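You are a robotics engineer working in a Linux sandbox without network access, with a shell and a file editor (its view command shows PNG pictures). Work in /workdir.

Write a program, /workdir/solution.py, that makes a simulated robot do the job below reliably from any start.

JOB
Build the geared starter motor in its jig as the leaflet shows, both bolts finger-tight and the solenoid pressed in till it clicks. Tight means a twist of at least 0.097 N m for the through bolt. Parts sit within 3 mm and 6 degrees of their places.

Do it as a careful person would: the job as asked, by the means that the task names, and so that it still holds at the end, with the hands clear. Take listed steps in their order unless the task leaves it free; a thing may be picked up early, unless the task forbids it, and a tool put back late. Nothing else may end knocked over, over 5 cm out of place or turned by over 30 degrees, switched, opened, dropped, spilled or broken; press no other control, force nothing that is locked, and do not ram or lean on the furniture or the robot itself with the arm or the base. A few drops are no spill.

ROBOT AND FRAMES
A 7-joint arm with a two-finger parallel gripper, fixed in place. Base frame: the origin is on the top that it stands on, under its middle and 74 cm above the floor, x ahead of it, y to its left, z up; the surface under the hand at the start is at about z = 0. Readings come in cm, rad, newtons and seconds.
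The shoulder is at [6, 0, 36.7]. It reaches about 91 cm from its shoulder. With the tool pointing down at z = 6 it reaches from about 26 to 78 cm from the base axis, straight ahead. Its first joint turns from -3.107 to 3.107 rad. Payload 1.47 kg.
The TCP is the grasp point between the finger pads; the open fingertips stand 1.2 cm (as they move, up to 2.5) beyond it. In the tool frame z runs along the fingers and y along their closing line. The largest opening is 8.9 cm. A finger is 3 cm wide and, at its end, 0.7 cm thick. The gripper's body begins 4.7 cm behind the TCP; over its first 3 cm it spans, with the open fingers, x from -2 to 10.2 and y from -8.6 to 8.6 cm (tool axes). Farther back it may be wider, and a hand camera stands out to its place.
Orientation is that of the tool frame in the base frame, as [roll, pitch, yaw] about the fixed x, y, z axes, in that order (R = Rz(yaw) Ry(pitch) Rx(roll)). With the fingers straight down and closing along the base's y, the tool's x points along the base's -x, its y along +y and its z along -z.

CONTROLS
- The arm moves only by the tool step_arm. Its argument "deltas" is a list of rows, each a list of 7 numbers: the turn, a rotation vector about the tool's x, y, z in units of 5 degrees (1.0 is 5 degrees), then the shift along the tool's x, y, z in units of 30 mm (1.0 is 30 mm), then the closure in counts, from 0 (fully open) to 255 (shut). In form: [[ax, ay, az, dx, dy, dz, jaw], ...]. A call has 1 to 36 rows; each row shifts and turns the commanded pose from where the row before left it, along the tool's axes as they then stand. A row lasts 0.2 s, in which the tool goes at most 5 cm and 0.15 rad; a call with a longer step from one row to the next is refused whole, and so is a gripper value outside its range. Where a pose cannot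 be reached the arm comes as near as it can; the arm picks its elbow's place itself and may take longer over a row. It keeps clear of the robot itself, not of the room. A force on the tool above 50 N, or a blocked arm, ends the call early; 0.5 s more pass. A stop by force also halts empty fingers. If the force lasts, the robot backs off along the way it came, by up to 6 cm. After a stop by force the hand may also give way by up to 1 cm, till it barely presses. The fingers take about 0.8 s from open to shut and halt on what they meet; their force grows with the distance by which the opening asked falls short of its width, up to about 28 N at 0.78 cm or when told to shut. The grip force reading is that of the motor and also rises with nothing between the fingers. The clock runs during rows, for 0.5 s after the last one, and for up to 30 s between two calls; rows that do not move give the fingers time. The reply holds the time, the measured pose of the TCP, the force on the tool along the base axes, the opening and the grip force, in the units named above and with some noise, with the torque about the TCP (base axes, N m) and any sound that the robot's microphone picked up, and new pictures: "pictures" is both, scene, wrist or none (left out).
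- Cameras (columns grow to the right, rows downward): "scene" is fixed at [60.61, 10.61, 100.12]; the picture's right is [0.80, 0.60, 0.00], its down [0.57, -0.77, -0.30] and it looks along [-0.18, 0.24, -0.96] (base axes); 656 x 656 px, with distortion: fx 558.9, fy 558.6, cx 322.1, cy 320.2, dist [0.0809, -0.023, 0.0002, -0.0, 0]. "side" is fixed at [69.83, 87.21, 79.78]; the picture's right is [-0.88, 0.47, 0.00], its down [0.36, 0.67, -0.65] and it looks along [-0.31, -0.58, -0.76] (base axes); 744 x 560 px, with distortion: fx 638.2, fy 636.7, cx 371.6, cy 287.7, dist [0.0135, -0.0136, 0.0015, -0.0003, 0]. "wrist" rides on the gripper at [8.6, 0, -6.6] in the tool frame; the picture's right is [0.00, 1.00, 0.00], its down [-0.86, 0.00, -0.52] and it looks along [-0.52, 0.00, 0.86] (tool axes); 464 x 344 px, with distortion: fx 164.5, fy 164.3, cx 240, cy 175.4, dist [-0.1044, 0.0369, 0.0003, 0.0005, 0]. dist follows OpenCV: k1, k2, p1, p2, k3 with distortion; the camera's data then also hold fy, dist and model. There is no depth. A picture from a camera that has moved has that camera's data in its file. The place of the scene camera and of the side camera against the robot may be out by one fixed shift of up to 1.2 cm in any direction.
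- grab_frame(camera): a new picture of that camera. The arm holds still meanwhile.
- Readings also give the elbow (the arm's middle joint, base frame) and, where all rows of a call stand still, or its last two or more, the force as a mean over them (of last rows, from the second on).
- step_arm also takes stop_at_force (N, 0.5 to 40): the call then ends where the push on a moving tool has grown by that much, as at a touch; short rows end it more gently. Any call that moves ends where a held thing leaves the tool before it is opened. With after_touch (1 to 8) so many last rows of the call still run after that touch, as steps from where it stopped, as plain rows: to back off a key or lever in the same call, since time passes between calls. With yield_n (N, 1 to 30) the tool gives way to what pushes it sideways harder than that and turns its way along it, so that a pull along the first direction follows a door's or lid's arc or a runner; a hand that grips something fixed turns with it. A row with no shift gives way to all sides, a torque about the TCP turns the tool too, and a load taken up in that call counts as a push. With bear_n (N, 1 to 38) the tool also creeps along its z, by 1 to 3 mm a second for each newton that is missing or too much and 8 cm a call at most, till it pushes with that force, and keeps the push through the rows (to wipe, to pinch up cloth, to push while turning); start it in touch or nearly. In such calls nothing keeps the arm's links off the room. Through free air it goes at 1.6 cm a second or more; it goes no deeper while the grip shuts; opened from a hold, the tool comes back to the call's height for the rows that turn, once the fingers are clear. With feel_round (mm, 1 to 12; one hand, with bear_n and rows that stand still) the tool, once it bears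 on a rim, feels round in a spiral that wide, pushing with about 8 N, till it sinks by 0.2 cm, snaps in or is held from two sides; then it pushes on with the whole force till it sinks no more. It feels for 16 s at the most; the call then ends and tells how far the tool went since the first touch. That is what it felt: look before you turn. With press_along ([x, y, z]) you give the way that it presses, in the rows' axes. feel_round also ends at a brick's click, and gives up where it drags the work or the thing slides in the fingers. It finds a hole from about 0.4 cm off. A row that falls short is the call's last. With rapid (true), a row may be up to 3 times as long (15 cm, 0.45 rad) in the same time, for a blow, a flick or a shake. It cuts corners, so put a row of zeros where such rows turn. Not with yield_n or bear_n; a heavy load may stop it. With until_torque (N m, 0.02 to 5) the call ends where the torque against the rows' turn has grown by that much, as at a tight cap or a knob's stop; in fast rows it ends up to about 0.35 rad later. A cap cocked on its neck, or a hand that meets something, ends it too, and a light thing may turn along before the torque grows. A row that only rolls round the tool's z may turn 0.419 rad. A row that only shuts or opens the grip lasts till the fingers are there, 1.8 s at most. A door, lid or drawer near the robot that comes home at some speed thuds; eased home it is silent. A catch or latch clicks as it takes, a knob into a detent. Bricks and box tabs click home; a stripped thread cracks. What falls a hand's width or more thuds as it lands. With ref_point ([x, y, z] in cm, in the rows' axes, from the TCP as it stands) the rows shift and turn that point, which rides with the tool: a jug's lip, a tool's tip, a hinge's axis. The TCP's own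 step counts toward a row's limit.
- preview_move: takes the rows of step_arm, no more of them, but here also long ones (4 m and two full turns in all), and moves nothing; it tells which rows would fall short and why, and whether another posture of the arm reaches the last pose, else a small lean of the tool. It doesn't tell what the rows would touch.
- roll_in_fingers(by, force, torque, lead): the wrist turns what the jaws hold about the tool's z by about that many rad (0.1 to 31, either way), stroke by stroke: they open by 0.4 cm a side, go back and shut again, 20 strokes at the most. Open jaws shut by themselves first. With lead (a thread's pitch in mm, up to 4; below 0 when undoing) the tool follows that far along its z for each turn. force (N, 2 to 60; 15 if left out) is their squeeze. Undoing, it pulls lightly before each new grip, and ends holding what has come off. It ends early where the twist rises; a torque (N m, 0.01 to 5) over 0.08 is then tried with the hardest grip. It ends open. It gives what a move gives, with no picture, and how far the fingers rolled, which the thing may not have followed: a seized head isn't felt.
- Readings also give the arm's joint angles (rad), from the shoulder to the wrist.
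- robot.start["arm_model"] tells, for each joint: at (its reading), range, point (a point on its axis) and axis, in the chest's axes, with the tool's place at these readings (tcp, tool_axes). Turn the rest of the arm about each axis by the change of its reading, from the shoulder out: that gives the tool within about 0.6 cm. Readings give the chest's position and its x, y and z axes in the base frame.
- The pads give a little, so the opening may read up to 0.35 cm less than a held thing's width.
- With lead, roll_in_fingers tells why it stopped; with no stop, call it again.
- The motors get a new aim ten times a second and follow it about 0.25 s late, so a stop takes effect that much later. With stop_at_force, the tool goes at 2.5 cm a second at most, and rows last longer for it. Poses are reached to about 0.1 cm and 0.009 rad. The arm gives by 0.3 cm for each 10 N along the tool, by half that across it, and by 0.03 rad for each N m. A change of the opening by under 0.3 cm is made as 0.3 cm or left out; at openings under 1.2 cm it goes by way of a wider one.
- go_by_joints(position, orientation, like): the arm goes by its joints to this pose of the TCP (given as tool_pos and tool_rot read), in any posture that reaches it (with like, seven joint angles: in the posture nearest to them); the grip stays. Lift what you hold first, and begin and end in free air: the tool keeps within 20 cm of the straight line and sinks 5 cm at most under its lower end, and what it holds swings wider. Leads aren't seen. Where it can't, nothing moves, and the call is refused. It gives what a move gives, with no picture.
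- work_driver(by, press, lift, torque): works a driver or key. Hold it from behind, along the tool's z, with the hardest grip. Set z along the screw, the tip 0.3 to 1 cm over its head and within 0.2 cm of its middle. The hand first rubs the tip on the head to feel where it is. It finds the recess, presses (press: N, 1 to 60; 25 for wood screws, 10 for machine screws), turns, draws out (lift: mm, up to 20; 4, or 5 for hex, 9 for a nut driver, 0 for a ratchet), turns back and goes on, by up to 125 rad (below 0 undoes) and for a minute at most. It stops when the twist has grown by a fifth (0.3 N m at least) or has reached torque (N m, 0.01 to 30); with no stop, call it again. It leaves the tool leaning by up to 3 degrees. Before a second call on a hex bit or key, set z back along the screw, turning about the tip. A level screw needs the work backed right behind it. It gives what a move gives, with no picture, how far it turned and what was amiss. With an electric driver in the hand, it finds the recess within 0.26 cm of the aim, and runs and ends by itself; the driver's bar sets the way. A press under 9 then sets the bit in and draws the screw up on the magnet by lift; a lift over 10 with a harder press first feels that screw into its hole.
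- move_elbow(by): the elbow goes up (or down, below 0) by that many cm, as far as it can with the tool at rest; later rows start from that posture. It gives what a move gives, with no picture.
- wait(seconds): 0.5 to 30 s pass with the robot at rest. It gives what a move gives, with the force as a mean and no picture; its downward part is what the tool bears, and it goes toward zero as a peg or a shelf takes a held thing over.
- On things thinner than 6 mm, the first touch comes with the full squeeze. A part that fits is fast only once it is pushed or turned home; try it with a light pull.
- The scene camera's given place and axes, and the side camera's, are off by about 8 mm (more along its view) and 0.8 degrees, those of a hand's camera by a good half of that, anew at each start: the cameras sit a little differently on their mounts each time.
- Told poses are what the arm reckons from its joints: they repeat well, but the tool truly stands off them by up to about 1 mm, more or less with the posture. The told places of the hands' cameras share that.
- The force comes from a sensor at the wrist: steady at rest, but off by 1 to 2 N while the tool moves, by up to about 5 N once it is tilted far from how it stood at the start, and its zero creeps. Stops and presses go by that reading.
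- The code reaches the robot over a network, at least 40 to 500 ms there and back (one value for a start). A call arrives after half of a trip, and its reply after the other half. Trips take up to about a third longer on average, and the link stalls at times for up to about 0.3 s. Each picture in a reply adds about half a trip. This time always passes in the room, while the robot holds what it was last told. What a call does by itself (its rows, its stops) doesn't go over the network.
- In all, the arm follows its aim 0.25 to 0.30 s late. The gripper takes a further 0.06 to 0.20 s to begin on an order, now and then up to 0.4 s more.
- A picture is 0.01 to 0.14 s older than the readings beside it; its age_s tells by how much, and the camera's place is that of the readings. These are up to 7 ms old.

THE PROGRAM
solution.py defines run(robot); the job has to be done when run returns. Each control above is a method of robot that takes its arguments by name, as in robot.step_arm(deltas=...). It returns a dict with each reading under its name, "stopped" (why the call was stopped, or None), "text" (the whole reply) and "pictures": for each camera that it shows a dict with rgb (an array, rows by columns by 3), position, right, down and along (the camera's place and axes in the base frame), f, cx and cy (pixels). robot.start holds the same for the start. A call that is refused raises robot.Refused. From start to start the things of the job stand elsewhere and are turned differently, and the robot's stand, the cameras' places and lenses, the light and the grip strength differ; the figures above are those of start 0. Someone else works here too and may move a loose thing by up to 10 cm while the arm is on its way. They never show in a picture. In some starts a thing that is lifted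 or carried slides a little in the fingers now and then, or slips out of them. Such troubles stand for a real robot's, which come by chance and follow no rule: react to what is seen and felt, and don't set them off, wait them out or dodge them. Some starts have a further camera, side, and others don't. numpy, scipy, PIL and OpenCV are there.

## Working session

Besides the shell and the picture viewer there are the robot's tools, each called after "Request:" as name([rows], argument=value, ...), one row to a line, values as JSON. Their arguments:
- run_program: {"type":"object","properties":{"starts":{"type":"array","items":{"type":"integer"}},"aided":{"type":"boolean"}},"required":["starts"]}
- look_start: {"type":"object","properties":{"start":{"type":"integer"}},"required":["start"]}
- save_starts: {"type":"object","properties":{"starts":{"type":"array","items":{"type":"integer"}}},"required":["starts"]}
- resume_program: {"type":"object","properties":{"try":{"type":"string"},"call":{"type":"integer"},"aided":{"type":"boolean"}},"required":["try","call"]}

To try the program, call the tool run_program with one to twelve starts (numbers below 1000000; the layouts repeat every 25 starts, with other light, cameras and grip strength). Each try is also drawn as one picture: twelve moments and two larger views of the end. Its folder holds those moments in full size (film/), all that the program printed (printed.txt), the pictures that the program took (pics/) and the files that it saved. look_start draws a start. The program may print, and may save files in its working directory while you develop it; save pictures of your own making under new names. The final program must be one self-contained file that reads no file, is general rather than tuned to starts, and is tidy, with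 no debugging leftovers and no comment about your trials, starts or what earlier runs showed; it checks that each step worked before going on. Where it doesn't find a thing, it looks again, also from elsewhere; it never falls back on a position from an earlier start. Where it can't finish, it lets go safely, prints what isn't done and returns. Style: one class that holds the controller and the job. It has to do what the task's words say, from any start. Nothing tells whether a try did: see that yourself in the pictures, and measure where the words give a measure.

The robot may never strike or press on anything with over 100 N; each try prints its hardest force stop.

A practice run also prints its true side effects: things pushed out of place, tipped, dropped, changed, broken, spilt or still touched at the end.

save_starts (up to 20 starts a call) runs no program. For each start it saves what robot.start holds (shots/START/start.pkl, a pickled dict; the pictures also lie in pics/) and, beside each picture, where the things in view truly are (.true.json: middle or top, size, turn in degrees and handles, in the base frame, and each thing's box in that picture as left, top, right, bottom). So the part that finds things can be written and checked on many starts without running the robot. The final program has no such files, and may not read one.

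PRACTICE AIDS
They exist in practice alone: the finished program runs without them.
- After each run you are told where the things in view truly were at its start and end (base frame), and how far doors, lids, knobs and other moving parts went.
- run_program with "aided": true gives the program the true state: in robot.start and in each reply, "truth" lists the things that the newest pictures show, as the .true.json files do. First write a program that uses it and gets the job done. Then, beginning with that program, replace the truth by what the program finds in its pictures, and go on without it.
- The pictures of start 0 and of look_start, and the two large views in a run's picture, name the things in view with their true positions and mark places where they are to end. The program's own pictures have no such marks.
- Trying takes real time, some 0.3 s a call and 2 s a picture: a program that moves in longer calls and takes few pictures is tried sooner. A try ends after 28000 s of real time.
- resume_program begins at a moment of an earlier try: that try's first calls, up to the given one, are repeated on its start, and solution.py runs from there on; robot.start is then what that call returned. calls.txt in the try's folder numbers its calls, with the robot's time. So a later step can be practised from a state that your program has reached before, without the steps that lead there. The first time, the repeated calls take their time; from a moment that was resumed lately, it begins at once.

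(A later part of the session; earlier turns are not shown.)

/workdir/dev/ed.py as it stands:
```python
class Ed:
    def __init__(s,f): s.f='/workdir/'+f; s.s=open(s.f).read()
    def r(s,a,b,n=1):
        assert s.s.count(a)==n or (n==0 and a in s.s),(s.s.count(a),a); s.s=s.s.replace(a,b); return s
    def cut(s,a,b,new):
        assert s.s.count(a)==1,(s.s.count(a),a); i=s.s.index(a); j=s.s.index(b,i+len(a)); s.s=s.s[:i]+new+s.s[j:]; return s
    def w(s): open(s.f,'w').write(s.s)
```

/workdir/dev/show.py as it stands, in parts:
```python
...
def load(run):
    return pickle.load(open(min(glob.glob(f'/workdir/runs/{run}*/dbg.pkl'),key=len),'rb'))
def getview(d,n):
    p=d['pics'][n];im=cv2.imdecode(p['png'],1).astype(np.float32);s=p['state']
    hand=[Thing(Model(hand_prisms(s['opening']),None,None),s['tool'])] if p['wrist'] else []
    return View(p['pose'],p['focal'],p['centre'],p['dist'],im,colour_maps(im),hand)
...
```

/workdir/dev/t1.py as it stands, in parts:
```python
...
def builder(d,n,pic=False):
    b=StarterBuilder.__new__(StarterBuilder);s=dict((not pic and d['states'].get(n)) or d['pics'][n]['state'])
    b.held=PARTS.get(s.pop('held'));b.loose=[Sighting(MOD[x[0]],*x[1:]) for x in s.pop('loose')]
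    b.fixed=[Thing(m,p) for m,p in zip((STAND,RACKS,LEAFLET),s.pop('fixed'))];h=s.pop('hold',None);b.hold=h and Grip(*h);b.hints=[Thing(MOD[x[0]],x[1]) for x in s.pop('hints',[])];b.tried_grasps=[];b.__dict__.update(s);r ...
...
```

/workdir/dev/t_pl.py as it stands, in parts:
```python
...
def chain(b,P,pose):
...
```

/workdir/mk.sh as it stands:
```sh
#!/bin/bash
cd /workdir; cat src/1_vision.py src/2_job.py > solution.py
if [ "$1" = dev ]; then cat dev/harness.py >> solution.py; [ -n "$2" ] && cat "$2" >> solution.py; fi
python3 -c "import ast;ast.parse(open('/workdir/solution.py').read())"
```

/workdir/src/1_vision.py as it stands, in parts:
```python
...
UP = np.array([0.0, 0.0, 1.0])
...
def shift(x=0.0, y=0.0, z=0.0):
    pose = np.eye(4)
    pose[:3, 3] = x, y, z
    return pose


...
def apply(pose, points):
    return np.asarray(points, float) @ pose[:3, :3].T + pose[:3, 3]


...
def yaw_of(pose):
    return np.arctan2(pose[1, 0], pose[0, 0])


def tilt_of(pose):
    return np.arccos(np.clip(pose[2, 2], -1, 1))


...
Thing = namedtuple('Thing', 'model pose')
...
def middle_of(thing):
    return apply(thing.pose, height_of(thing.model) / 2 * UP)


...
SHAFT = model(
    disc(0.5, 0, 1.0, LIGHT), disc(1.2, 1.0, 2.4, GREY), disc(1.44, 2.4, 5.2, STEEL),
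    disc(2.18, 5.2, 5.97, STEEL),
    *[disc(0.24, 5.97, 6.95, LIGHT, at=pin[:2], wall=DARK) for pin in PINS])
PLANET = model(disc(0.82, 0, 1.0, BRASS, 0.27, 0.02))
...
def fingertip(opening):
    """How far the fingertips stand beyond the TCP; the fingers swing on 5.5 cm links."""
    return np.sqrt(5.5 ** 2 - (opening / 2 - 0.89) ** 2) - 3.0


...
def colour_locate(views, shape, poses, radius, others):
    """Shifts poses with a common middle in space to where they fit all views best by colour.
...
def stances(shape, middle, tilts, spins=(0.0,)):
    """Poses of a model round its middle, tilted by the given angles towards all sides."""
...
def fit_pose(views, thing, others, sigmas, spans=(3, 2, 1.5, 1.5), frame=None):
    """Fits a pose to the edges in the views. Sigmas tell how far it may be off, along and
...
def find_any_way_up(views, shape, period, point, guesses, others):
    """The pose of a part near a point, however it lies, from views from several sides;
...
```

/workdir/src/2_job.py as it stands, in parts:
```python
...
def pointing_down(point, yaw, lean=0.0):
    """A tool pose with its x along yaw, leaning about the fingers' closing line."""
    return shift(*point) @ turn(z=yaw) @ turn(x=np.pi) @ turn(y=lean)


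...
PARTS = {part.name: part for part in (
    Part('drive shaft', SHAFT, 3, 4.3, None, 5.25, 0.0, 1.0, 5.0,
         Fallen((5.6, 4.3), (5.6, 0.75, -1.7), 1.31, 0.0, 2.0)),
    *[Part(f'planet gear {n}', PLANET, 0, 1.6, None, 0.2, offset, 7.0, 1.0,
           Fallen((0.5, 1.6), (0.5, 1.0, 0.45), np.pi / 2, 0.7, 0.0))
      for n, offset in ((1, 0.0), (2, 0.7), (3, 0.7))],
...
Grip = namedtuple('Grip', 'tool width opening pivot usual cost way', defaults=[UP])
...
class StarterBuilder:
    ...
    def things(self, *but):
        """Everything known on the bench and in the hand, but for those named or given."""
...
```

View /workdir/dev/a.png

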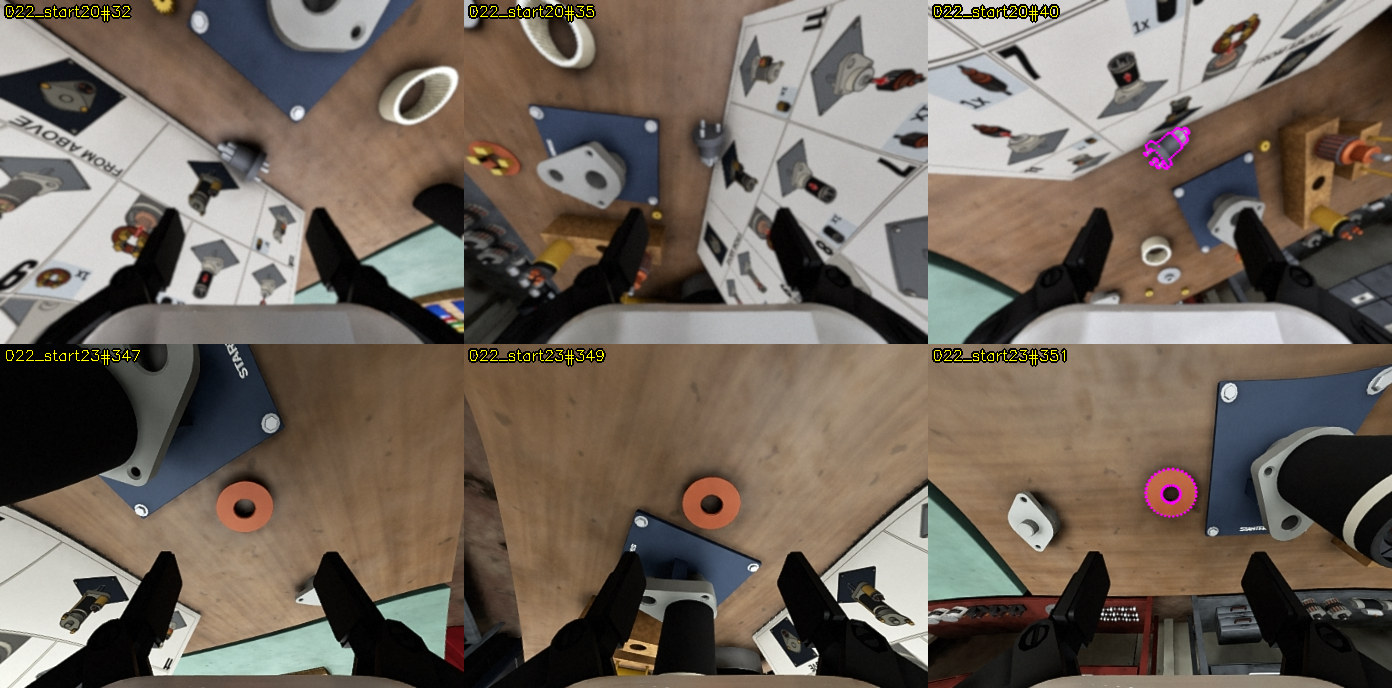

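```bash
cd /workdir && export OMP_NUM_THREADS=1 OPENBLAS_NUM_THREADS=1 && PYTHONPATH=dev python3 - <<'E'
from ed import *
Ed('src/1_vision.py').r("""        fit = fit_pose(views, Thing(shape, lead.pose), others, sigmas, (4, 3, 3, 2, 1.5, 1.5))
        score = fit.score ** 2 * lead.score * (1.0 if may_tilt else 1.5)
        above_bench = apply(fit.pose, shape.points)[:, 2].min() > -0.4
        if fit.score > 0.45 and fit.score * lead.score > 0.2 and above_bench and score > best.score:
""","""        fit = fit_pose(views, Thing(shape, lead.pose), others, sigmas, (4, 3, 3, 2, 1.5, 1.5))
        if 0.3 < fit.score < 0.6:
            fit = fit_pose(views, Thing(shape, fit.pose), others, sigmas, (4, 3, 3, 2, 1.5, 1.5))
        score = fit.score ** 2 * lead.score * (1.0 if may_tilt else 1.5)
        if fit.score > 0.45 and fit.score * lead.score > 0.2 and possible(fit.pose) and score > best.score:
""").r("""    rough = max((colour_locate(views, shape, stances(shape, point + up""","""    def possible(pose):
        gaps = [np.linalg.norm(middle_of(Thing(shape, pose)) - middle_of(other))
                for other in others if other.model is shape]
        return apply(pose, shape.points)[:, 2].min() > -0.4 and min(gaps, default=1.0) > 0.8

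    rough = max((colour_locate(views, shape, stances(shape, point + up""").w()
E
cd dev; for c in 022_start20:40 022_start0:122; do echo == $c; python3 t_ins.py $c | tail -12; done; time python3 t_pl.py
```

```text
== 022_start20:40
[ 39.55 -25.69   2.4 ] 67 -> [ 39.53 -25.8    2.1 ] 65 0.41 0.64
[ 39.53 -25.8    2.1 ] 65 -> [ 39.53 -25.81   2.05] 65 0.41 0.64
[ 39.43 -25.65   2.4 ] 91 -> [ 39.45 -25.71   2.18] 86 0.39 0.63
[ 39.45 -25.71   2.18] 86 -> [ 39.49 -25.69   2.09] 85 0.41 0.63
[ 41.27 -26.09   2.56] 111 -> [ 41.4  -26.14   2.75] 113 0.24 0.62
[ 40.75 -26.97   2.88] 126 -> [ 40.62 -27.17   2.7 ] 126 0.22 0.62
[ 40.31 -27.13   1.92] 94 -> [ 40.28 -27.28   1.99] 91 0.24 0.59
(('022_start20', 40, 'drive shaft'), 'none')
== 022_start0:122
[16.4  31.46  0.41] 90 -> [16.4  31.46  0.41] 90 0.0 0.35
[16.4  31.46  0.41] 90 -> [16.4  31.46  0.41] 90 0.0 0.35
[16.4  31.46  0.41] 90 -> [16.44 31.51  0.51] 90 0.8 0.34
[16.4  31.46  0.41] 90 -> [16.46 31.45  0.52] 90 0.69 0.34
[16.2  31.26  0.41] 90 -> [16.2  31.26  0.41] 90 0.0 0.34
[16.2  31.26  0.41] 90 -> [16.2  31.26  0.41] 90 0.0 0.34
[16.92 31.09  1.3 ] 0 -> [16.9  31.05  1.66] 7 0.6 0.36
[16.9  31.05  1.66] 7 -> [16.9  31.05  1.67] 6 0.58 0.36
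[16.74 31.83  1.3 ] 0 -> [16.74 31.83  1.3 ] 0 0.0 0.36
[16.19 31.46  1.3 ] 0 -> [16.3  31.51  1.57] 18 0.52 0.36
[16.3  31.51  1.57] 18 -> [16.29 31.49  1.55] 20 0.53 0.36
(('022_start0', 122, 'planet gear 2'), 'err 1.26 tilt 0/0')
drive shaft s10 t75 w25 in-51/2.0 2s| s13 t75 w23 in-56/2.0 5s| s5 t75 w-24 in51/2.0 6s| s6 t87 w37 in-51/2.0 1s| s7 t75 e47 rest90>w30 in-45/2.0 5s| s9 t78 w36 in-39/2.0 4s|
planet gear s10 t90 w14 rest37>u0 in0/0.0 3s| s10 t0 NONE 17s| s13 t0 u0 in0/0.0 2s| s13 t64 NONE 4s| s13 t180 u30 in30/0.0 1s| s3 t0 u6 in6/0.0 4s| s3 t0 u6 in6/0.0 8s| s5 t90 NONE 1s| s5 t0 u-0 in0/0.0 2s| s7 t90 w36 rest39>u-0 in0/0.0 4s| s7 t180 w0 rest0>u-0 in-0/0.0 13s|
armature s10 t0 u-0 in0/0.0 1s| s13 t90 NONE 0s| s3 t90 w33 in-62/0.0 4s| s4 t90 e-17 rest90>w-28 in62/0.0 5s| s5 t90 w33 in-62/0.0 5s| s6 t13 u-14 in-0/0.0 3s| s7 t90 e6 rest90>w28 in-62/0.0 5s| s9 t90 e17 rest90>w-28 in62/0.0 6s|
field casing s10 t90 w39 rest3>u-0 in0/0.0 25s| s13 t90 w-11 rest14>u0 in0/0.0 19s| s4 t90 w33 rest8>u0 in0/0.0 16s| s6 t90 e-17 rest90>w-34 rest0>u-0 in-0/0.0 21s| s7 t90 w28 rest11>u0 in0/0.0 29s| s9 t90 e-45 rest90>w-34 rest0>u0 in-0/0.0 21s|
through bolt s10 t17 u16 in0/0.0 1s| s10 t84 e-6 rest90>w-31 in56/3.5 5s| s13 t86 e-4 rest90>w43 in-45/3.0 8s| s3 t90 e-0 rest90>e-2 rest90>w60 in-28/2.5 12s| s3 t88 e-6 rest90>w60 in-28/2.5 5s| s4 t56 w-24 in51/3.5 7s| s5 t88 NONE 1s| s7 t92 w-17 rest87>w-31 in56/3.5 6s| s9 t88 e6 rest90>w37 in-51/3.5 6s| s9 t88 e-17 rest90>w37 in-51/3.5 5s|
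solenoid s10 t90 w22 rest90>w-28 rest0>u-0 in0/0.0 45s| s13 t0 u-0 in0/0.0 0s| s4 t90 w-19 rest90>w-28 rest0>u-0 in0/0.0 32s| s5 t143 w42 rest90>w-28 rest0>u-0 in0/0.0 41s| s6 t0 u0 in-0/0.0 0s| s9 t90 w36 rest90>w-28 rest0>u0 in-0/0.0 24s|
ring gear s13 t90 w46 rest14>u0 in0/0.0 6s|
gear shield s13 t0 u12 in12/0.0 1s| s4 t16 u-16 in0/0.0 1s| s6 t180 w58 rest79>u0 in0/0.0 36s| s7 t180 w57 rest79>u0 in0/0.0 24s|
end cover s13 t180 NONE 0s| s3 t180 w56 rest73>u-0 in0/0.0 9s| s7 t43 NONE 0s| s9 t3 u3 in-0/0.0 1s|
brush plate s5 t5 u-5 in-0/0.0 0s| s6 t0 w-39 rest76>u-0 in0/0.0 44s|
real	4m51.666s
user	9m1.870s
sys	0m0.732s
```

```bash
cd /workdir && export OMP_NUM_THREADS=1 OPENBLAS_NUM_THREADS=1 && PYTHONPATH=dev python3 - <<'E'
from ed import *
Ed('src/1_vision.py').r("""        if 0.3 < fit.score < 0.6:
            fit = fit_pose(views, Thing(shape, fit.pose), others, sigmas, (4, 3, 3, 2, 1.5, 1.5))
""","").r("min(gaps, default=1.0) > 0.8","min(gaps, default=np.inf) > 1.4").w()
E
cd dev; cat > x.py <<'E'
from t1 import *
np.set_printoptions(precision=2,suppress=True)
d=load('022_start20');ns=[32,35,40];b=builder(d,40,True);V=[getview(d,k) for k in ns]
P=[p for k,m,p,s in d['fits'] if k==40][-1]
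print(middle_of(Thing(SHAFT,P)),np.degrees(tilt_of(P)))
f=fit_pose(V,Thing(SHAFT,P),b.things(),[.4,.4,.4,.2,.2,.2],(4,3,3,2,1.5,1.5));print(f.score,middle_of(Thing(SHAFT,f.pose)),np.degrees(tilt_of(f.pose)))
print([fit_pose([v],Thing(SHAFT,P),b.things(),[.01]*6).score for v in V])
print(colour_locate(V,SHAFT,[P],.3,b.things())[0].score)
for s in range(5):
    r=find_any_way_up(V,SHAFT,2*np.pi/3,middle_of(Thing(SHAFT,P))+np.random.default_rng(s).normal(0,.7,3),[],b.things());print(r is not None and (middle_of(Thing(SHAFT,r)),np.degrees(tilt_of(r))))
E
python3 x.py
```

```text
[ 39.88 -25.54   1.55] 75.07388057564854
0.5292553191489362 [ 39.87 -25.53   1.53] 74.98627829795882
[0.4224137931034483, 0.6370967741935484, 0.5362318840579711]
0.6676206588745117
False
(array([ 39.89, -25.54,   1.58]), np.float64(75.11237484661082))
(array([ 39.88, -25.54,   1.55]), np.float64(75.01641331027227))
(array([ 39.87, -25.54,   1.55]), np.float64(75.09778544997253))
(array([ 39.88, -25.54,   1.54]), np.float64(75.13815120321027))
```

```bash
cd /workdir/dev && export OMP_NUM_THREADS=1 OPENBLAS_NUM_THREADS=1 && grep -n "INSPECT\|TROUBLE\|DROPP" ../runs/022_start28/printed.txt | head -12; cat t_pl.py; cat sum.sh
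```

```text
75:!! DROPPING planet gear 1 call 49 row 17 of 20
78:!! TROUBLE in place 50 : the arm was stopped on its way
90:!! INSPECT 58 at [0.1 0.  7.5] tilt 0 err [-0.   0.1 -0. ] 0
103:!! TROUBLE in pick 65 : the fingers did not close on the planet gear 1
115:!! INSPECT 73 at [0.1 0.1 7.4] tilt 0 err [-0.1  0.  -0. ] 0
128:!! TROUBLE in pick 80 : the fingers did not close on the planet gear 1
140:!! INSPECT 88 at [0.2 0.1 7.4] tilt 0 err [-0.1  0.1 -0.1] 0
153:!! TROUBLE in pick 95 : the fingers did not close on the planet gear 1
165:!! INSPECT 103 at [0.1 0.1 7.4] tilt 0 err [ 0.  0. -0.] 0
178:!! TROUBLE in pick 110 : the fingers did not close on the planet gear 1
190:!! INSPECT 118 at [0.2 0.1 7.4] tilt 0 err [-0.1 -0.  -0. ] 0
203:!! TROUBLE in pick 125 : the fingers did not close on the planet gear 1
from t1 import *
cv2.setNumThreads(1)
from multiprocessing import Pool
def chain(b,P,pose):
    o=''
    for step in range(4):
        seen=Sighting(P.model,pose,3);b.loose.append(seen)
        try: g,direct=b.plan_grasp(P,seen)
        except Trouble as e: return o+'NONE'
        b.forget(seen)
        tool=seen.pose@g.tool;ih=inverse(g.tool);T=b.things()
        o+=f"{'u' if g.usual else 'w' if g.width==P.fallen.waist[1] else 'e'}{np.degrees(np.arccos(-tool[2,2].clip(-1,1)))*np.sign(tool[2,0]):.0f}"
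        if direct: return o+f" in{np.degrees(np.arctan2(ih[0,2],-ih[2,2])):.0f}/{b.plan_place(P,g,ih,T).short}"
        G=b.plan_rest(P,g,ih,T,b.free_spots(T),0) or b.plan_rest(P,g,ih,T,b.free_spots(T),P.fallen.tilt);l=lie_of(P,G.pose);o+=f" rest{np.degrees(l):.0f}>"
        want=0 if l<P.fallen.rights else P.fallen.tilt
        m=middle_of(Thing(P.model,G.pose));ax=G.pose[:3,2]
        if tilt_of(G.pose)>l and not want: want=np.pi
        pose=turn_about(m,unit(np.cross(UP,ax))*(want-tilt_of(G.pose)))@G.pose
        pose=b.settled(P,raised(pose,-apply(pose,P.model.points)[:,2].min()))
    return o+'LOOP'
def prep(b,P):
    for q in PARTS.values():
        if q is P: break
        b.built[q.name]=b.seat_of(q)
        if q.model is not P.model: b.loose=[s for s in b.loose if s.model is not q.model]
def job(a):
    r,f,*_=a;d=load(r['run']);b=builder(d,r['views'][0]);P=PARTS[r['part']];t=time.time()
    pose=b.settled(P,f[0]);b.loose=[s for s in b.loose if np.linalg.norm(middle_of(s)-middle_of(Thing(P.model,pose)))>1]
    prep(b,P)
    return r,chain(b,P,pose),time.time()-t
if __name__=='__main__':
    A=[a for a in pickle.load(open('any.pkl','rb')) if a[3]<1 and (a[0]['t']['tilt']>2 or a[0]['t']['foot_top_z'][0]>.5) or a[4]>175 and 'brush' in a[0]['part']];by={}
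    A=[a for a in A if len(sys.argv)<2 or any(x in a[0]['part'] for x in sys.argv[1:])]
    for r,o,dt in Pool(2).map(job,A,1): by.setdefault(r['part'].rstrip(' 123'),[]).append(f"s{r['run'][9:]} t{r['t']['tilt']} {o} {dt:.0f}s|")
    for k,v in by.items(): print(k,*v)
#!/bin/bash
# sum.sh 015 016 ... : short digest of runs
for r in "$@"; do for d in /workdir/runs/${r}*; do echo "### $(basename $d) $(grep -oE '#[0-9]+ t[0-9]+' $d/printed.txt | tail -1)"
grep -E "^!!|^Stopped|^The |^== (set_down|put_back)|short by|REFUSED|heard: [^st]|left the|Error|passed its limit|^  File.*in [a-z]" $d/printed.txt | sed 's/  */ /g; s/ step delt=[0-9]*//; s/ F \[[^]]*\] Tz [^ ]*//; s/; the commanded pose.*//; s/!! TROUBLE in/!!/; s/ after call//; s/the held thing left the tool/LEFT/; s/^!! //; s/\[ /[/g; s/ \]/]/g' | grep -v "the arm was stopped on its way" | awk '{k=($1=="GRASP")?"G":$0} k!=p{print} {p=k}' | cut -c1-${W:-150} | head -${N:-40}
echo "probes $(awk '/^== place/{n=0} /stop=8/{n++} /GAP/{printf "%d%s ",n,($2>.2||$2<-.2)?"("$2")":""}' $d/printed.txt)"
done; done
```

```bash
cd /workdir/dev && export OMP_NUM_THREADS=1 OPENBLAS_NUM_THREADS=1 && cat > x.py <<'E'
from t_pl import *
d=load('022_start28');b=builder(d,58,True);P=PARTS['planet gear 1']
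for xy in ((0,0),(.1,0),(.15,.15),(-.2,0.1)):
    t=time.time();print(xy,chain(b,P,b.jig@shift(*xy,7.0)),time.time()-t);b=builder(d,58,True)
print([ (t['yaw']) for t in d['pics'][58]['truth'] if t['name'] in('drive shaft',)],np.degrees(yaw_of(b.jig@b.built['drive shaft'])))
E
python3 x.py
```

```text
(0, 0) u-56 in-56/0.0 1.6361911296844482
(0.1, 0) u56 in56/0.0 1.578709602355957
(0.15, 0.15) u50 in50/0.0 1.6681761741638184
(-0.2, 0.1) u56 in56/0.0 1.7053120136260986
[-148.0] -149.91337916443678
```

```bash
cd /workdir && export OMP_NUM_THREADS=1 OPENBLAS_NUM_THREADS=1 && PYTHONPATH=dev python3 - <<'E'
from ed import *
Ed('src/2_job.py').r("""    for degrees in (0, 6, 12, 18, 24, 30, 35, 40, 45, 50, 56):
        for lean in {np.radians(degrees), -np.radians(degrees)}:
            along = part.offset if degrees < 10 else -np.sign(lean) * min(1.35, 0.9 + degrees / 80)
            height = part.tips + abs(np.sin(lean)) * (1.5 + np.sign(lean) * along)
            for yaw in yaws:
                tool = pointing_down(height * UP, yaw, lean) @ shift(-along, 0, -fingertip(part.width))
                yield Grip(tool, part.width, part.width + 1.6, part.tips + 0.4, True, 3 * abs(lean))
""","""    ways = [(lean, part.offset, 0.0) for lean in np.radians([0, 6, -6])]
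    ways += [(side * np.radians(degrees), -side * min(1.35, 0.9 + degrees / 80), 0.0)
             for degrees in (12, 18, 24, 30, 35, 40, 45, 50, 56) for side in (1, -1)]
    ways += [(0.0, along, 1.5) for along in (1.25, -1.25) if part.model is PLANET]
    for (lean, along, extra), yaw in itertools.product(ways, yaws):
        height = part.tips + abs(np.sin(lean)) * (1.5 + np.sign(lean) * along)
        tool = pointing_down(height * UP, yaw, lean) @ shift(-along, 0, -fingertip(part.width))
        yield Grip(tool, part.width, part.width + 1.6, part.tips + 0.4, True, 3 * abs(lean) + extra)
""").w()
E
cd dev; python3 x.py; cd ..; ./mk.sh dev
```

```text
(0, 0) u0 in-0/0.0 2.0494942665100098
(0.1, 0) u0 in-0/0.0 2.1096701622009277
(0.15, 0.15) u0 in-0/0.0 1.9981095790863037
(-0.2, 0.1) u0 in-0/0.0 1.8313405513763428
[-148.0] -149.91337916443678
```

Request:
run_program(starts=[25,26,27,29,30,31,32,33,34,35,36,37], aided=true)

```text
start 25: the program ran to its end; ended at 868 s after 274 calls; force stops 0; side effects: none; picture: runs/023_start25/film.png
truly, at the start (base frame, cm): drive shaft middle [42.1, 65.5, 3.5], turned 52.0 degrees; planet gear middle [16.6, 31.4, 0.5], turned 155.0 degrees; planet gear middle [39.8, 17.5, 0.5], turned 145.0 degrees; planet gear middle [48.2, 8.9, 0.5], turned -81.0 degrees; ring gear middle [33.0, 19.2, 1.2], turned -32.0 degrees; gear shield middle [19.0, 12.4, 0.7], turned 176.0 degrees; armature middle [19.7, 51.0, 7.6], turned 90.0 degrees; field casing middle [20.1, 1.1, 4.1], turned 4.0 degrees; brush plate middle [42.2, 38.5, 0.7], turned -93.0 degrees; end cover middle [31.8, 8.4, 1.6], turned -151.0 degrees; through bolt middle [29.2, 60.5, 6.3], turned 90.0 degrees; through bolt middle [22.8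, 60.5, 6.3], turned 90.0 degrees; solenoid middle [35.3, 51.0, 7.9], turned 90.0 degrees
truly, at the end (base frame, cm): drive shaft middle [25.0, 34.0, 4.5], turned 88.0 degrees; planet gear middle [25.7, 32.8, 7.5], turned -85.0 degrees; planet gear middle [25.8, 35.2, 7.5], turned 174.0 degrees; planet gear middle [23.7, 34.0, 7.5], turned -81.0 degrees; ring gear middle [25.1, 34.0, 7.2], turned 14.0 degrees; gear shield middle [25.0, 34.0, 8.8], turned 177.0 degrees; armature middle [25.0, 34.0, 11.9], turned 119.0 degrees; field casing middle [25.1, 34.0, 10.1], turned 68.0 degrees; brush plate middle [25.0, 34.1, 14.8], turned -90.0 degrees; end cover middle [25.0, 34.0, 16.1], turned -91.0 degrees; through bolt middle [25.0, 30.0, 11.3], turned 72.0 degrees; through bolt middle [25.0, 38.0, 11.3], turned 41.0 degrees; solenoid middle [30.6, 34.0, 8.5], turned 89.0 degrees; leaflet middle [3.1, 44.1, 13.3], turned 89.0 degrees

start 26: the program ran to its end; ended at 912 s after 294 calls; force stops 0; side effects: none; picture: runs/023_start26/film.png
truly, at the start (base frame, cm): drive shaft middle [72.7, 19.2, 3.5], turned 82.0 degrees; planet gear middle [24.6, -16.9, 0.5], turned -15.0 degrees; planet gear middle [30.0, 7.2, 0.5], turned 167.0 degrees; planet gear middle [42.7, 21.4, 0.5], turned -125.0 degrees; ring gear middle [59.1, 1.4, 1.2], turned -130.0 degrees; gear shield middle [40.7, -23.7, 0.7], turned 142.0 degrees; armature middle [50.0, 22.1, 7.6], turned 45.0 degrees; field casing middle [30.3, -6.6, 4.1], turned -118.0 degrees; brush plate middle [50.7, -6.7, 0.7], turned 143.0 degrees; end cover middle [11.8, -17.8, 1.6], turned 10.0 degrees; through bolt middle [63.4, 22.1, 6.3], turned 45.0 degrees; through bolt middle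 [58.9, 26.7, 6.3], turned 45.0 degrees; solenoid middle [61.0, 11.1, 7.9], turned 45.0 degrees; leaflet middle [30.8, 31.1, 13.3], turned 37.0 degrees
truly, at the end (base frame, cm): drive shaft middle [41.8, 6.4, 4.5], turned 164.0 degrees; planet gear middle [43.1, 6.7, 7.5], turned 45.0 degrees; planet gear middle [40.8, 7.3, 7.5], turned 152.0 degrees; planet gear middle [41.4, 5.1, 7.5], turned -124.0 degrees; ring gear middle [41.8, 6.4, 7.2], turned -55.0 degrees; gear shield middle [41.8, 6.3, 8.8], turned -174.0 degrees; armature middle [41.8, 6.4, 11.9], turned 29.0 degrees; field casing middle [41.9, 6.3, 10.1], turned -87.0 degrees; brush plate middle [41.8, 6.4, 14.8], turned -135.0 degrees; end cover middle [41.7, 6.4, 16.1], turned 44.0 degrees; through bolt middle [38.9, 3.5, 11.3], turned -40.0 degrees; through bolt middle [44.5, 9.2, 11.3], turned 58.0 degrees; solenoid middle [45.7, 2.4, 8.5], turned 44.0 degrees; leaflet middle [30.8, 31.1, 13.3], turned 37.0 degrees

start 27: the program ran to its end; ended at 880 s after 285 calls; force stops 0; side effects: none; picture: runs/023_start27/film.png
truly, at the start (base frame, cm): drive shaft middle [65.1, 2.4, 3.5], turned 170.0 degrees; planet gear middle [55.3, 6.9, 0.5], turned 93.0 degrees; planet gear middle [40.3, -11.7, 0.5], turned 110.0 degrees; planet gear middle [40.6, 16.9, 0.5], turned 21.0 degrees; ring gear middle [30.7, -16.9, 1.2], turned -149.0 degrees; gear shield middle [35.4, -23.8, 0.7], turned 58.0 degrees; armature middle [50.0, 22.1, 7.6], turned 45.0 degrees; field casing middle [21.0, -8.3, 4.1], turned 131.0 degrees; brush plate middle [48.1, -8.8, 0.7], turned -76.0 degrees; end cover middle [11.8, -20.2, 1.6], turned -172.0 degrees; through bolt middle [63.4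, 22.1, 6.3], turned 45.0 degrees; through bolt middle [58.9, 26.7, 6.3], turned 45.0 degrees; solenoid middle [61.0, 11.1, 7.9], turned 45.0 degrees
truly, at the end (base frame, cm): drive shaft middle [41.8, 6.4, 4.5], turned -74.0 degrees; planet gear middle [43.1, 6.7, 7.5], turned 75.0 degrees; planet gear middle [41.4, 5.1, 7.5], turned -71.0 degrees; planet gear middle [40.8, 7.3, 7.5], turned 37.0 degrees; ring gear middle [41.8, 6.4, 7.2], turned -60.0 degrees; gear shield middle [41.9, 6.4, 8.8], turned 102.0 degrees; armature middle [41.8, 6.4, 11.9], turned 29.0 degrees; field casing middle [41.9, 6.4, 10.1], turned 176.0 degrees; brush plate middle [41.8, 6.4, 14.8], turned 45.0 degrees; end cover middle [41.7, 6.4, 16.1], turned -136.0 degrees; through bolt middle [38.9, 3.5, 11.3], turned 19.0 degrees; through bolt middle [44.5, 9.2, 11.3], turned 47.0 degrees; solenoid middle [45.7, 2.4, 8.5], turned 46.0 degrees; leaflet middle [31.1, 31.3, 13.3], turned 42.0 degrees

start 29: the program ran to its end; ended at 963 s after 345 calls; force stops 0; side effects: none; picture: runs/023_start29/film.png
truly, at the start (base frame, cm): drive shaft middle [55.1, 1.4, 3.5], turned 134.0 degrees; planet gear middle [35.6, -6.2, 0.5], turned 166.0 degrees; planet gear middle [33.3, -21.9, 0.5], turned 122.0 degrees; planet gear middle [76.5, -12.1, 0.5], turned -51.0 degrees; ring gear middle [60.1, -11.4, 1.2], turned 71.0 degrees; gear shield middle [67.8, -16.6, 0.7], turned 84.0 degrees; armature middle [27.4, -6.6, 7.6], turned 135.0 degrees; field casing middle [50.5, -31.1, 4.1], turned 85.0 degrees; brush plate middle [67.4, -33.3, 0.7], turned -86.0 degrees; end cover middle [58.5, -45.4, 1.6], turned 56.0 degrees; through bolt middle [27.4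, 6.9, 6.3], turned 135.0 degrees; through bolt middle [22.8, 2.3, 6.3], turned 135.0 degrees; solenoid middle [38.4, 4.4, 7.9], turned 135.0 degrees; leaflet middle [27.2, -37.3, 13.3], turned 129.0 degrees
truly, at the end (base frame, cm): drive shaft middle [43.2, -14.8, 4.5], turned -101.0 degrees; planet gear middle [42.3, -15.8, 7.5], turned 151.0 degrees; planet gear middle [42.8, -13.6, 7.5], turned 65.0 degrees; planet gear middle [44.5, -15.1, 7.5], turned -62.0 degrees; ring gear middle [43.1, -14.9, 7.2], turned 71.0 degrees; gear shield middle [43.1, -14.9, 8.8], turned 83.0 degrees; armature middle [43.1, -14.8, 11.9], turned 133.0 degrees; field casing middle [43.2, -14.9, 10.1], turned 99.0 degrees; brush plate middle [43.2, -14.8, 14.8], turned -135.0 degrees; end cover middle [43.1, -14.9, 16.1], turned 134.0 degrees; through bolt middle [46.0, -17.7, 11.3], turned 98.0 degrees; through bolt middle [40.3, -12.0, 11.3], turned 77.0 degrees; solenoid middle [47.1, -10.9, 8.5], turned 134.0 degrees; leaflet middle [27.2, -37.3, 13.3], turned 129.0 degrees

start 30: the program ran to its end; ended at 1243 s after 409 calls; force stops 0; side effects: none; picture: runs/023_start30/film.png
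truly, at the start (base frame, cm): drive shaft middle [45.9, 57.2, 3.5], turned -163.0 degrees; planet gear middle [26.9, 17.2, 0.5], turned -77.0 degrees; planet gear middle [41.2, 35.9, 0.5], turned 27.0 degrees; planet gear middle [15.7, 36.5, 0.5], turned 154.0 degrees; ring gear middle [47.1, 21.6, 1.2], turned -1.0 degrees; gear shield middle [30.5, 1.0, 0.7], turned -29.0 degrees; armature middle [19.7, 51.0, 7.6], turned 90.0 degrees; field casing middle [19.5, 14.0, 4.1], turned -31.0 degrees; brush plate middle [38.2, 23.6, 0.7], turned 61.0 degrees; end cover middle [43.3, 9.5, 1.6], turned 24.0 degrees; through bolt middle [29.2, 60.5, 6.3], turned 90.0 degrees; through bolt middle [22.8, 60.5, 6.3], turned 90.0 degrees; solenoid middle [35.3, 51.0, 7.9], turned 90.0 degrees; leaflet middle [-0.5, 45.0, 13.3], turned 97.0 degrees
truly, at the end (base frame, cm): armature middle [25.1, 34.0, 11.9], turned 75.0 degrees; field casing middle [25.1, 34.1, 10.1], turned -31.0 degrees; brush plate middle [25.1, 34.1, 14.8], turned -179.0 degrees; end cover middle [25.0, 34.0, 16.1], turned 89.0 degrees; through bolt middle [25.0, 30.0, 11.3], turned 67.0 degrees; through bolt middle [25.0, 38.0, 11.3], turned 40.0 degrees; solenoid middle [30.6, 34.0, 8.5], turned 90.0 degrees; leaflet middle [-2.5, 45.1, 13.3], turned 94.0 degrees

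start 31: the program ran to its end; ended at 901 s after 343 calls; force stops 0; side effects: none; picture: runs/023_start31/film.png
truly, at the start (base frame, cm): drive shaft middle [35.8, 13.5, 3.5], turned 81.0 degrees; planet gear middle [34.8, 4.6, 0.5], turned 90.0 degrees; planet gear middle [30.4, 1.4, 0.5], turned -142.0 degrees; planet gear middle [52.5, 38.2, 0.5], turned 66.0 degrees; ring gear middle [25.9, 11.3, 1.2], turned 34.0 degrees; gear shield middle [52.9, 13.7, 0.7], turned -42.0 degrees; armature middle [24.7, 46.0, 7.6], turned 90.0 degrees; field casing middle [19.5, 1.0, 4.1], turned 51.0 degrees; brush plate middle [48.1, 29.6, 0.7], turned 101.0 degrees; end cover middle [39.1, -5.7, 1.6], turned 179.0 degrees; through bolt middle [34.2, 55.5, 6.3], turned 90.0 degrees; through bolt middle [27.8, 55.5, 6.3], turned 90.0 degrees; solenoid middle [40.3, 46.0, 7.9], turned 90.0 degrees; leaflet middle [9.6, 39.6, 13.3], turned 95.0 degrees
truly, at the end (base frame, cm): ring gear middle [30.1, 29.1, 7.2], turned 64.0 degrees; gear shield middle [30.2, 29.0, 8.8], turned -13.0 degrees; armature middle [30.2, 29.1, 11.9], turned 76.0 degrees; field casing middle [19.5, 1.0, 4.1], turned 51.0 degrees; brush plate middle [48.1, 29.6, 0.7], turned 101.0 degrees; end cover middle [39.1, -5.7, 1.6], turned 179.0 degrees; through bolt middle [34.2, 55.5, 6.3], turned 90.0 degrees; through bolt middle [27.8, 55.5, 6.3], turned 90.0 degrees; solenoid middle [40.3, 46.0, 7.9], turned 90.0 degrees

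start 32: the program ran to its end; ended at 1506 s after 329 calls; force stops 0; side effects: none; picture: runs/023_start32/film.png
truly, at the start (base frame, cm): drive shaft middle [39.0, -4.5, 3.5], turned 108.0 degrees; planet gear middle [60.0, -12.6, 0.5], turned 114.0 degrees; planet gear middle [76.6, -17.5, 0.5], turned 141.0 degrees; planet gear middle [57.2, -18.0, 0.5], turned 8.0 degrees; ring gear middle [50.2, 4.7, 1.2], turned -94.0 degrees; gear shield middle [55.0, -6.9, 0.7], turned 88.0 degrees; armature middle [27.4, -6.6, 7.6], turned 135.0 degrees; field casing middle [51.9, -37.1, 4.1], turned 16.0 degrees; brush plate middle [68.5, -16.2, 0.7], turned 70.0 degrees; end cover middle [69.4, -31.0, 1.6], turned 125.0 degrees; through bolt middle [27.4, 6.9, 6.3], turned 135.0 degrees; through bolt middle [22.8, 2.3, 6.3], turned 135.0 degrees; solenoid middle [38.4, 4.4, 7.9], turned 135.0 degrees; leaflet middle [32.4, -41.5, 13.3], turned 134.0 degrees
truly, at the end (base frame, cm): drive shaft middle [43.2, -14.9, 4.5], turned 135.0 degrees; planet gear middle [42.9, -13.6, 7.5], turned 38.0 degrees; planet gear middle [44.5, -15.2, 7.5], turned 141.0 degrees; planet gear middle [42.2, -15.8, 7.5], turned 66.0 degrees; ring gear middle [43.1, -14.9, 7.2], turned -129.0 degrees; gear shield middle [43.2, -14.9, 8.8], turned 30.0 degrees; armature middle [43.1, -14.9, 11.9], turned 130.0 degrees; field casing middle [43.1, -15.0, 10.1], turned 31.0 degrees; brush plate middle [43.1, -14.9, 14.9], turned 42.0 degrees; end cover middle [43.1, -14.8, 16.1], turned 134.0 degrees; through bolt middle [46.2, -18.2, 11.5], turned -149.0 degrees; through bolt middle [40.3, -12.0, 11.3], turned 82.0 degrees; solenoid middle [38.4, 4.4, 7.9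], turned 135.0 degrees; leaflet middle [32.4, -41.5, 13.3], turned 134.0 degrees

start 33: the program ran to its end; ended at 1023 s after 320 calls; force stops 0; side effects: none; picture: runs/023_start33/film.png
truly, at the start (base frame, cm): drive shaft middle [31.8, 34.8, 3.5], turned 168.0 degrees; planet gear middle [68.7, 27.3, 0.5], turned 107.0 degrees; planet gear middle [73.6, 29.9, 0.5], turned -32.0 degrees; planet gear middle [67.1, 15.8, 0.5], turned -165.0 degrees; ring gear middle [34.7, 48.1, 1.2], turned -113.0 degrees; gear shield middle [43.8, 52.6, 0.7], turned 24.0 degrees; armature middle [24.0, 24.7, 7.6], turned -180.0 degrees; field casing middle [71.0, 49.6, 4.1], turned 45.0 degrees; brush plate middle [52.2, 23.6, 0.7], turned -109.0 degrees; end cover middle [59.0, 40.9, 1.6], turned -141.0 degrees; through bolt middle [14.5, 34.2, 6.3], turned -180.0 degrees; through bolt middle [14.5, 27.8, 6.3], turned -180.0 degrees; solenoid middle [24.0, 40.3, 7.9], turned -180.0 degrees; leaflet middle [37.5, 0.8, 13.3], turned -167.0 degrees
truly, at the end (base frame, cm): drive shaft middle [41.0, 30.0, 4.5], turned 174.0 degrees; planet gear middle [40.0, 30.8, 7.5], turned 71.0 degrees; planet gear middle [40.9, 28.7, 7.5], turned 56.0 degrees; planet gear middle [42.3, 30.5, 7.5], turned -142.0 degrees; ring gear middle [41.0, 30.0, 7.2], turned -128.0 degrees; gear shield middle [41.0, 30.0, 8.8], turned 8.0 degrees; armature middle [41.0, 30.1, 11.9], turned 166.0 degrees; field casing middle [41.0, 30.0, 10.1], turned 45.0 degrees; brush plate middle [41.1, 30.1, 14.8], turned -90.0 degrees; end cover middle [41.0, 30.0, 16.1], turned 179.0 degrees; through bolt middle [45.0, 30.0, 11.3], turned 142.0 degrees; through bolt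 middle [37.0, 30.0, 11.3], turned 96.0 degrees; solenoid middle [41.0, 35.6, 8.5], turned 179.0 degrees; leaflet middle [37.5, 0.8, 13.3], turned -167.0 degrees

start 34: the program ran to its end; ended at 1289 s after 385 calls; force stops 1, the hardest at 50 N; side effects: none; picture: runs/023_start34/film.png
truly, at the start (base frame, cm): drive shaft middle [44.1, 39.3, 3.5], turned -168.0 degrees; planet gear middle [21.4, 43.3, 0.5], turned 147.0 degrees; planet gear middle [16.5, 23.1, 0.5], turned -12.0 degrees; planet gear middle [35.2, -4.7, 0.5], turned -34.0 degrees; ring gear middle [40.8, 17.7, 1.2], turned 153.0 degrees; gear shield middle [42.3, 7.3, 0.7], turned 75.0 degrees; armature middle [19.7, 51.0, 7.6], turned 90.0 degrees; field casing middle [23.5, 19.5, 4.1], turned -97.0 degrees; brush plate middle [33.1, 6.4, 0.7], turned 77.0 degrees; end cover middle [20.5, 5.9, 1.6], turned -76.0 degrees; through bolt middle [29.2, 60.5, 6.3], turned 90.0 degrees; through bolt middle [22.8, 60.5, 6.3], turned 90.0 degrees; solenoid middle [35.3, 51.0, 7.9], turned 90.0 degrees
truly, at the end (base frame, cm): ring gear middle [25.1, 34.1, 7.2], turned -177.0 degrees; gear shield middle [25.1, 34.1, 8.8], turned 121.0 degrees; armature middle [25.1, 34.1, 11.9], turned 73.0 degrees; field casing middle [25.1, 34.1, 10.1], turned -93.0 degrees; brush plate middle [25.1, 34.0, 14.8], turned 180.0 degrees; end cover middle [25.0, 34.0, 16.1], turned -90.0 degrees; through bolt middle [25.0, 30.0, 11.3], turned 68.0 degrees; through bolt middle [25.0, 38.0, 11.3], turned 96.0 degrees; solenoid middle [30.6, 34.0, 8.5], turned 91.0 degrees; leaflet middle [2.4, 44.8, 13.3], turned 87.0 degrees

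start 35: the program ran to its end; ended at 902 s after 273 calls; force stops 0; side effects: none; picture: runs/023_start35/film.png
truly, at the start (base frame, cm): drive shaft middle [34.1, 13.7, 3.5], turned -11.0 degrees; planet gear middle [60.0, -1.7, 0.5], turned -41.0 degrees; planet gear middle [41.5, -16.3, 0.5], turned -5.0 degrees; planet gear middle [57.4, 4.1, 0.5], turned -39.0 degrees; ring gear middle [34.8, -25.0, 1.2], turned -104.0 degrees; gear shield middle [50.1, -10.4, 0.7], turned -133.0 degrees; armature middle [50.0, 22.2, 7.6], turned 45.0 degrees; field casing middle [32.8, -0.7, 4.1], turned 154.0 degrees; brush plate middle [38.9, -7.4, 0.7], turned 46.0 degrees; end cover middle [18.9, -20.5, 1.6], turned -71.0 degrees; through bolt middle [63.4, 22.2, 6.3], turned 45.0 degrees; through bolt middle [58.9, 26.7, 6.3], turned 45.0 degrees; solenoid middle [61.0, 11.1, 7.9], turned 45.0 degrees; leaflet middle [32.0, 33.0, 13.3], turned 44.0 degrees
truly, at the end (base frame, cm): drive shaft middle [41.8, 6.4, 4.5], turned 45.0 degrees; planet gear middle [40.8, 7.4, 7.5], turned -84.0 degrees; planet gear middle [43.1, 6.7, 7.5], turned 40.0 degrees; planet gear middle [41.4, 5.1, 7.5], turned 6.0 degrees; ring gear middle [41.8, 6.4, 7.2], turned -44.0 degrees; gear shield middle [41.8, 6.4, 8.8], turned -98.0 degrees; armature middle [41.8, 6.4, 11.9], turned 29.0 degrees; field casing middle [41.9, 6.4, 10.1], turned 168.0 degrees; brush plate middle [41.9, 6.4, 14.8], turned 45.0 degrees; end cover middle [41.7, 6.4, 16.1], turned 44.0 degrees; through bolt middle [38.9, 3.5, 11.3], turned 23.0 degrees; through bolt middle [44.5, 9.2, 11.3], turned -3.0 degrees; solenoid middle [45.7, 2.4, 8.5], turned 46.0 degrees; leaflet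 middle [32.0, 33.0, 13.3], turned 44.0 degrees

start 36: the program ran to its end; ended at 916 s after 277 calls; force stops 0; side effects: none; picture: runs/023_start36/film.png
truly, at the start (base frame, cm): drive shaft middle [49.9, 20.3, 3.5], turned -122.0 degrees; planet gear middle [62.1, -19.3, 0.5], turned 99.0 degrees; planet gear middle [44.9, -17.1, 0.5], turned -37.0 degrees; planet gear middle [70.9, -37.6, 0.5], turned -63.0 degrees; ring gear middle [69.4, -13.7, 1.2], turned 26.0 degrees; gear shield middle [61.2, -32.1, 0.7], turned -158.0 degrees; armature middle [30.9, 4.0, 7.6], turned 135.0 degrees; field casing middle [58.5, 7.4, 4.1], turned -175.0 degrees; brush plate middle [77.1, -29.1, 0.7], turned 154.0 degrees; end cover middle [73.1, -2.6, 1.6], turned -143.0 degrees; through bolt middle [30.9, 17.5, 6.3], turned 135.0 degrees; through bolt middle [26.4, 12.9, 6.3], turned 135.0 degrees; solenoid middle [41.9, 15.1, 7.9], turned 135.0 degrees; leaflet middle [26.6, -24.1, 13.3], turned 134.0 degrees
truly, at the end (base frame, cm): drive shaft middle [46.7, -4.3, 4.5], turned -104.0 degrees; planet gear middle [48.0, -4.6, 7.5], turned 97.0 degrees; planet gear middle [46.4, -3.0, 7.5], turned -141.0 degrees; planet gear middle [45.8, -5.2, 7.5], turned -168.0 degrees; ring gear middle [46.8, -4.2, 7.2], turned 146.0 degrees; gear shield middle [46.8, -4.2, 8.8], turned -125.0 degrees; armature middle [46.7, -4.2, 11.9], turned 121.0 degrees; field casing middle [46.8, -4.2, 10.1], turned 170.0 degrees; brush plate middle [46.7, -4.3, 14.8], turned 135.0 degrees; end cover middle [46.7, -4.3, 16.1], turned -46.0 degrees; through bolt middle [49.5, -7.1, 11.3], turned 90.0 degrees; through bolt middle [43.8, -1.4, 11.3],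 turned -9.0 degrees; solenoid middle [50.6, -0.3, 8.5], turned 136.0 degrees; leaflet middle [26.6, -24.1, 13.3], turned 134.0 degrees

start 37: the program ran to its end; ended at 625 s after 249 calls; force stops 0; side effects: none; picture: runs/023_start37/film.png
truly, at the start (base frame, cm): drive shaft middle [15.9, -33.5, 3.5], turned 161.0 degrees; planet gear middle [38.6, -44.5, 0.5], turned 138.0 degrees; planet gear middle [20.7, -18.1, 0.5], turned 22.0 degrees; planet gear middle [19.2, -42.0, 0.5], turned 176.0 degrees; ring gear middle [26.9, -51.1, 1.2], turned -61.0 degrees; gear shield middle [40.8, -32.2, 0.7], turned 7.0 degrees; armature middle [19.7, -14.0, 7.6], turned 90.0 degrees; field casing middle [17.8, -52.9, 4.1], turned -96.0 degrees; brush plate middle [45.9, -46.3, 0.7], turned -174.0 degrees; end cover middle [33.2, -69.9, 1.6], turned -171.0 degrees; through bolt middle [29.2, -4.5, 6.3], turned 90.0 degrees; through bolt middle [22.8, -4.5, 6.3], turned 90.0 degrees; solenoid middle [35.3, -14.0, 7.9], turned 90.0 degrees; leaflet middle [-0.8, -39.3, 13.3], turned 97.0 degrees
truly, at the end (base frame, cm): drive shaft middle [25.0, -31.0, 4.5], turned -150.0 degrees; planet gear middle [25.6, -29.9, 7.5], turned 105.0 degrees; planet gear middle [20.7, -18.1, 0.5], turned 22.0 degrees; planet gear middle [25.7, -32.2, 7.5], turned -154.0 degrees; ring gear middle [26.9, -51.1, 1.2], turned -61.0 degrees; gear shield middle [40.8, -32.2, 0.7], turned 7.0 degrees; armature middle [19.7, -14.0, 7.6], turned 90.0 degrees; field casing middle [17.8, -52.9, 4.1], turned -96.0 degrees; brush plate middle [45.9, -46.3, 0.7], turned -174.0 degrees; end cover middle [33.2, -69.9, 1.6], turned -171.0 degrees; through bolt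 middle [29.2, -4.5, 6.3], turned 90.0 degrees; through bolt middle [22.8, -4.5, 6.3], turned 90.0 degrees; solenoid middle [35.3, -14.0, 7.9], turned 90.0 degrees
```

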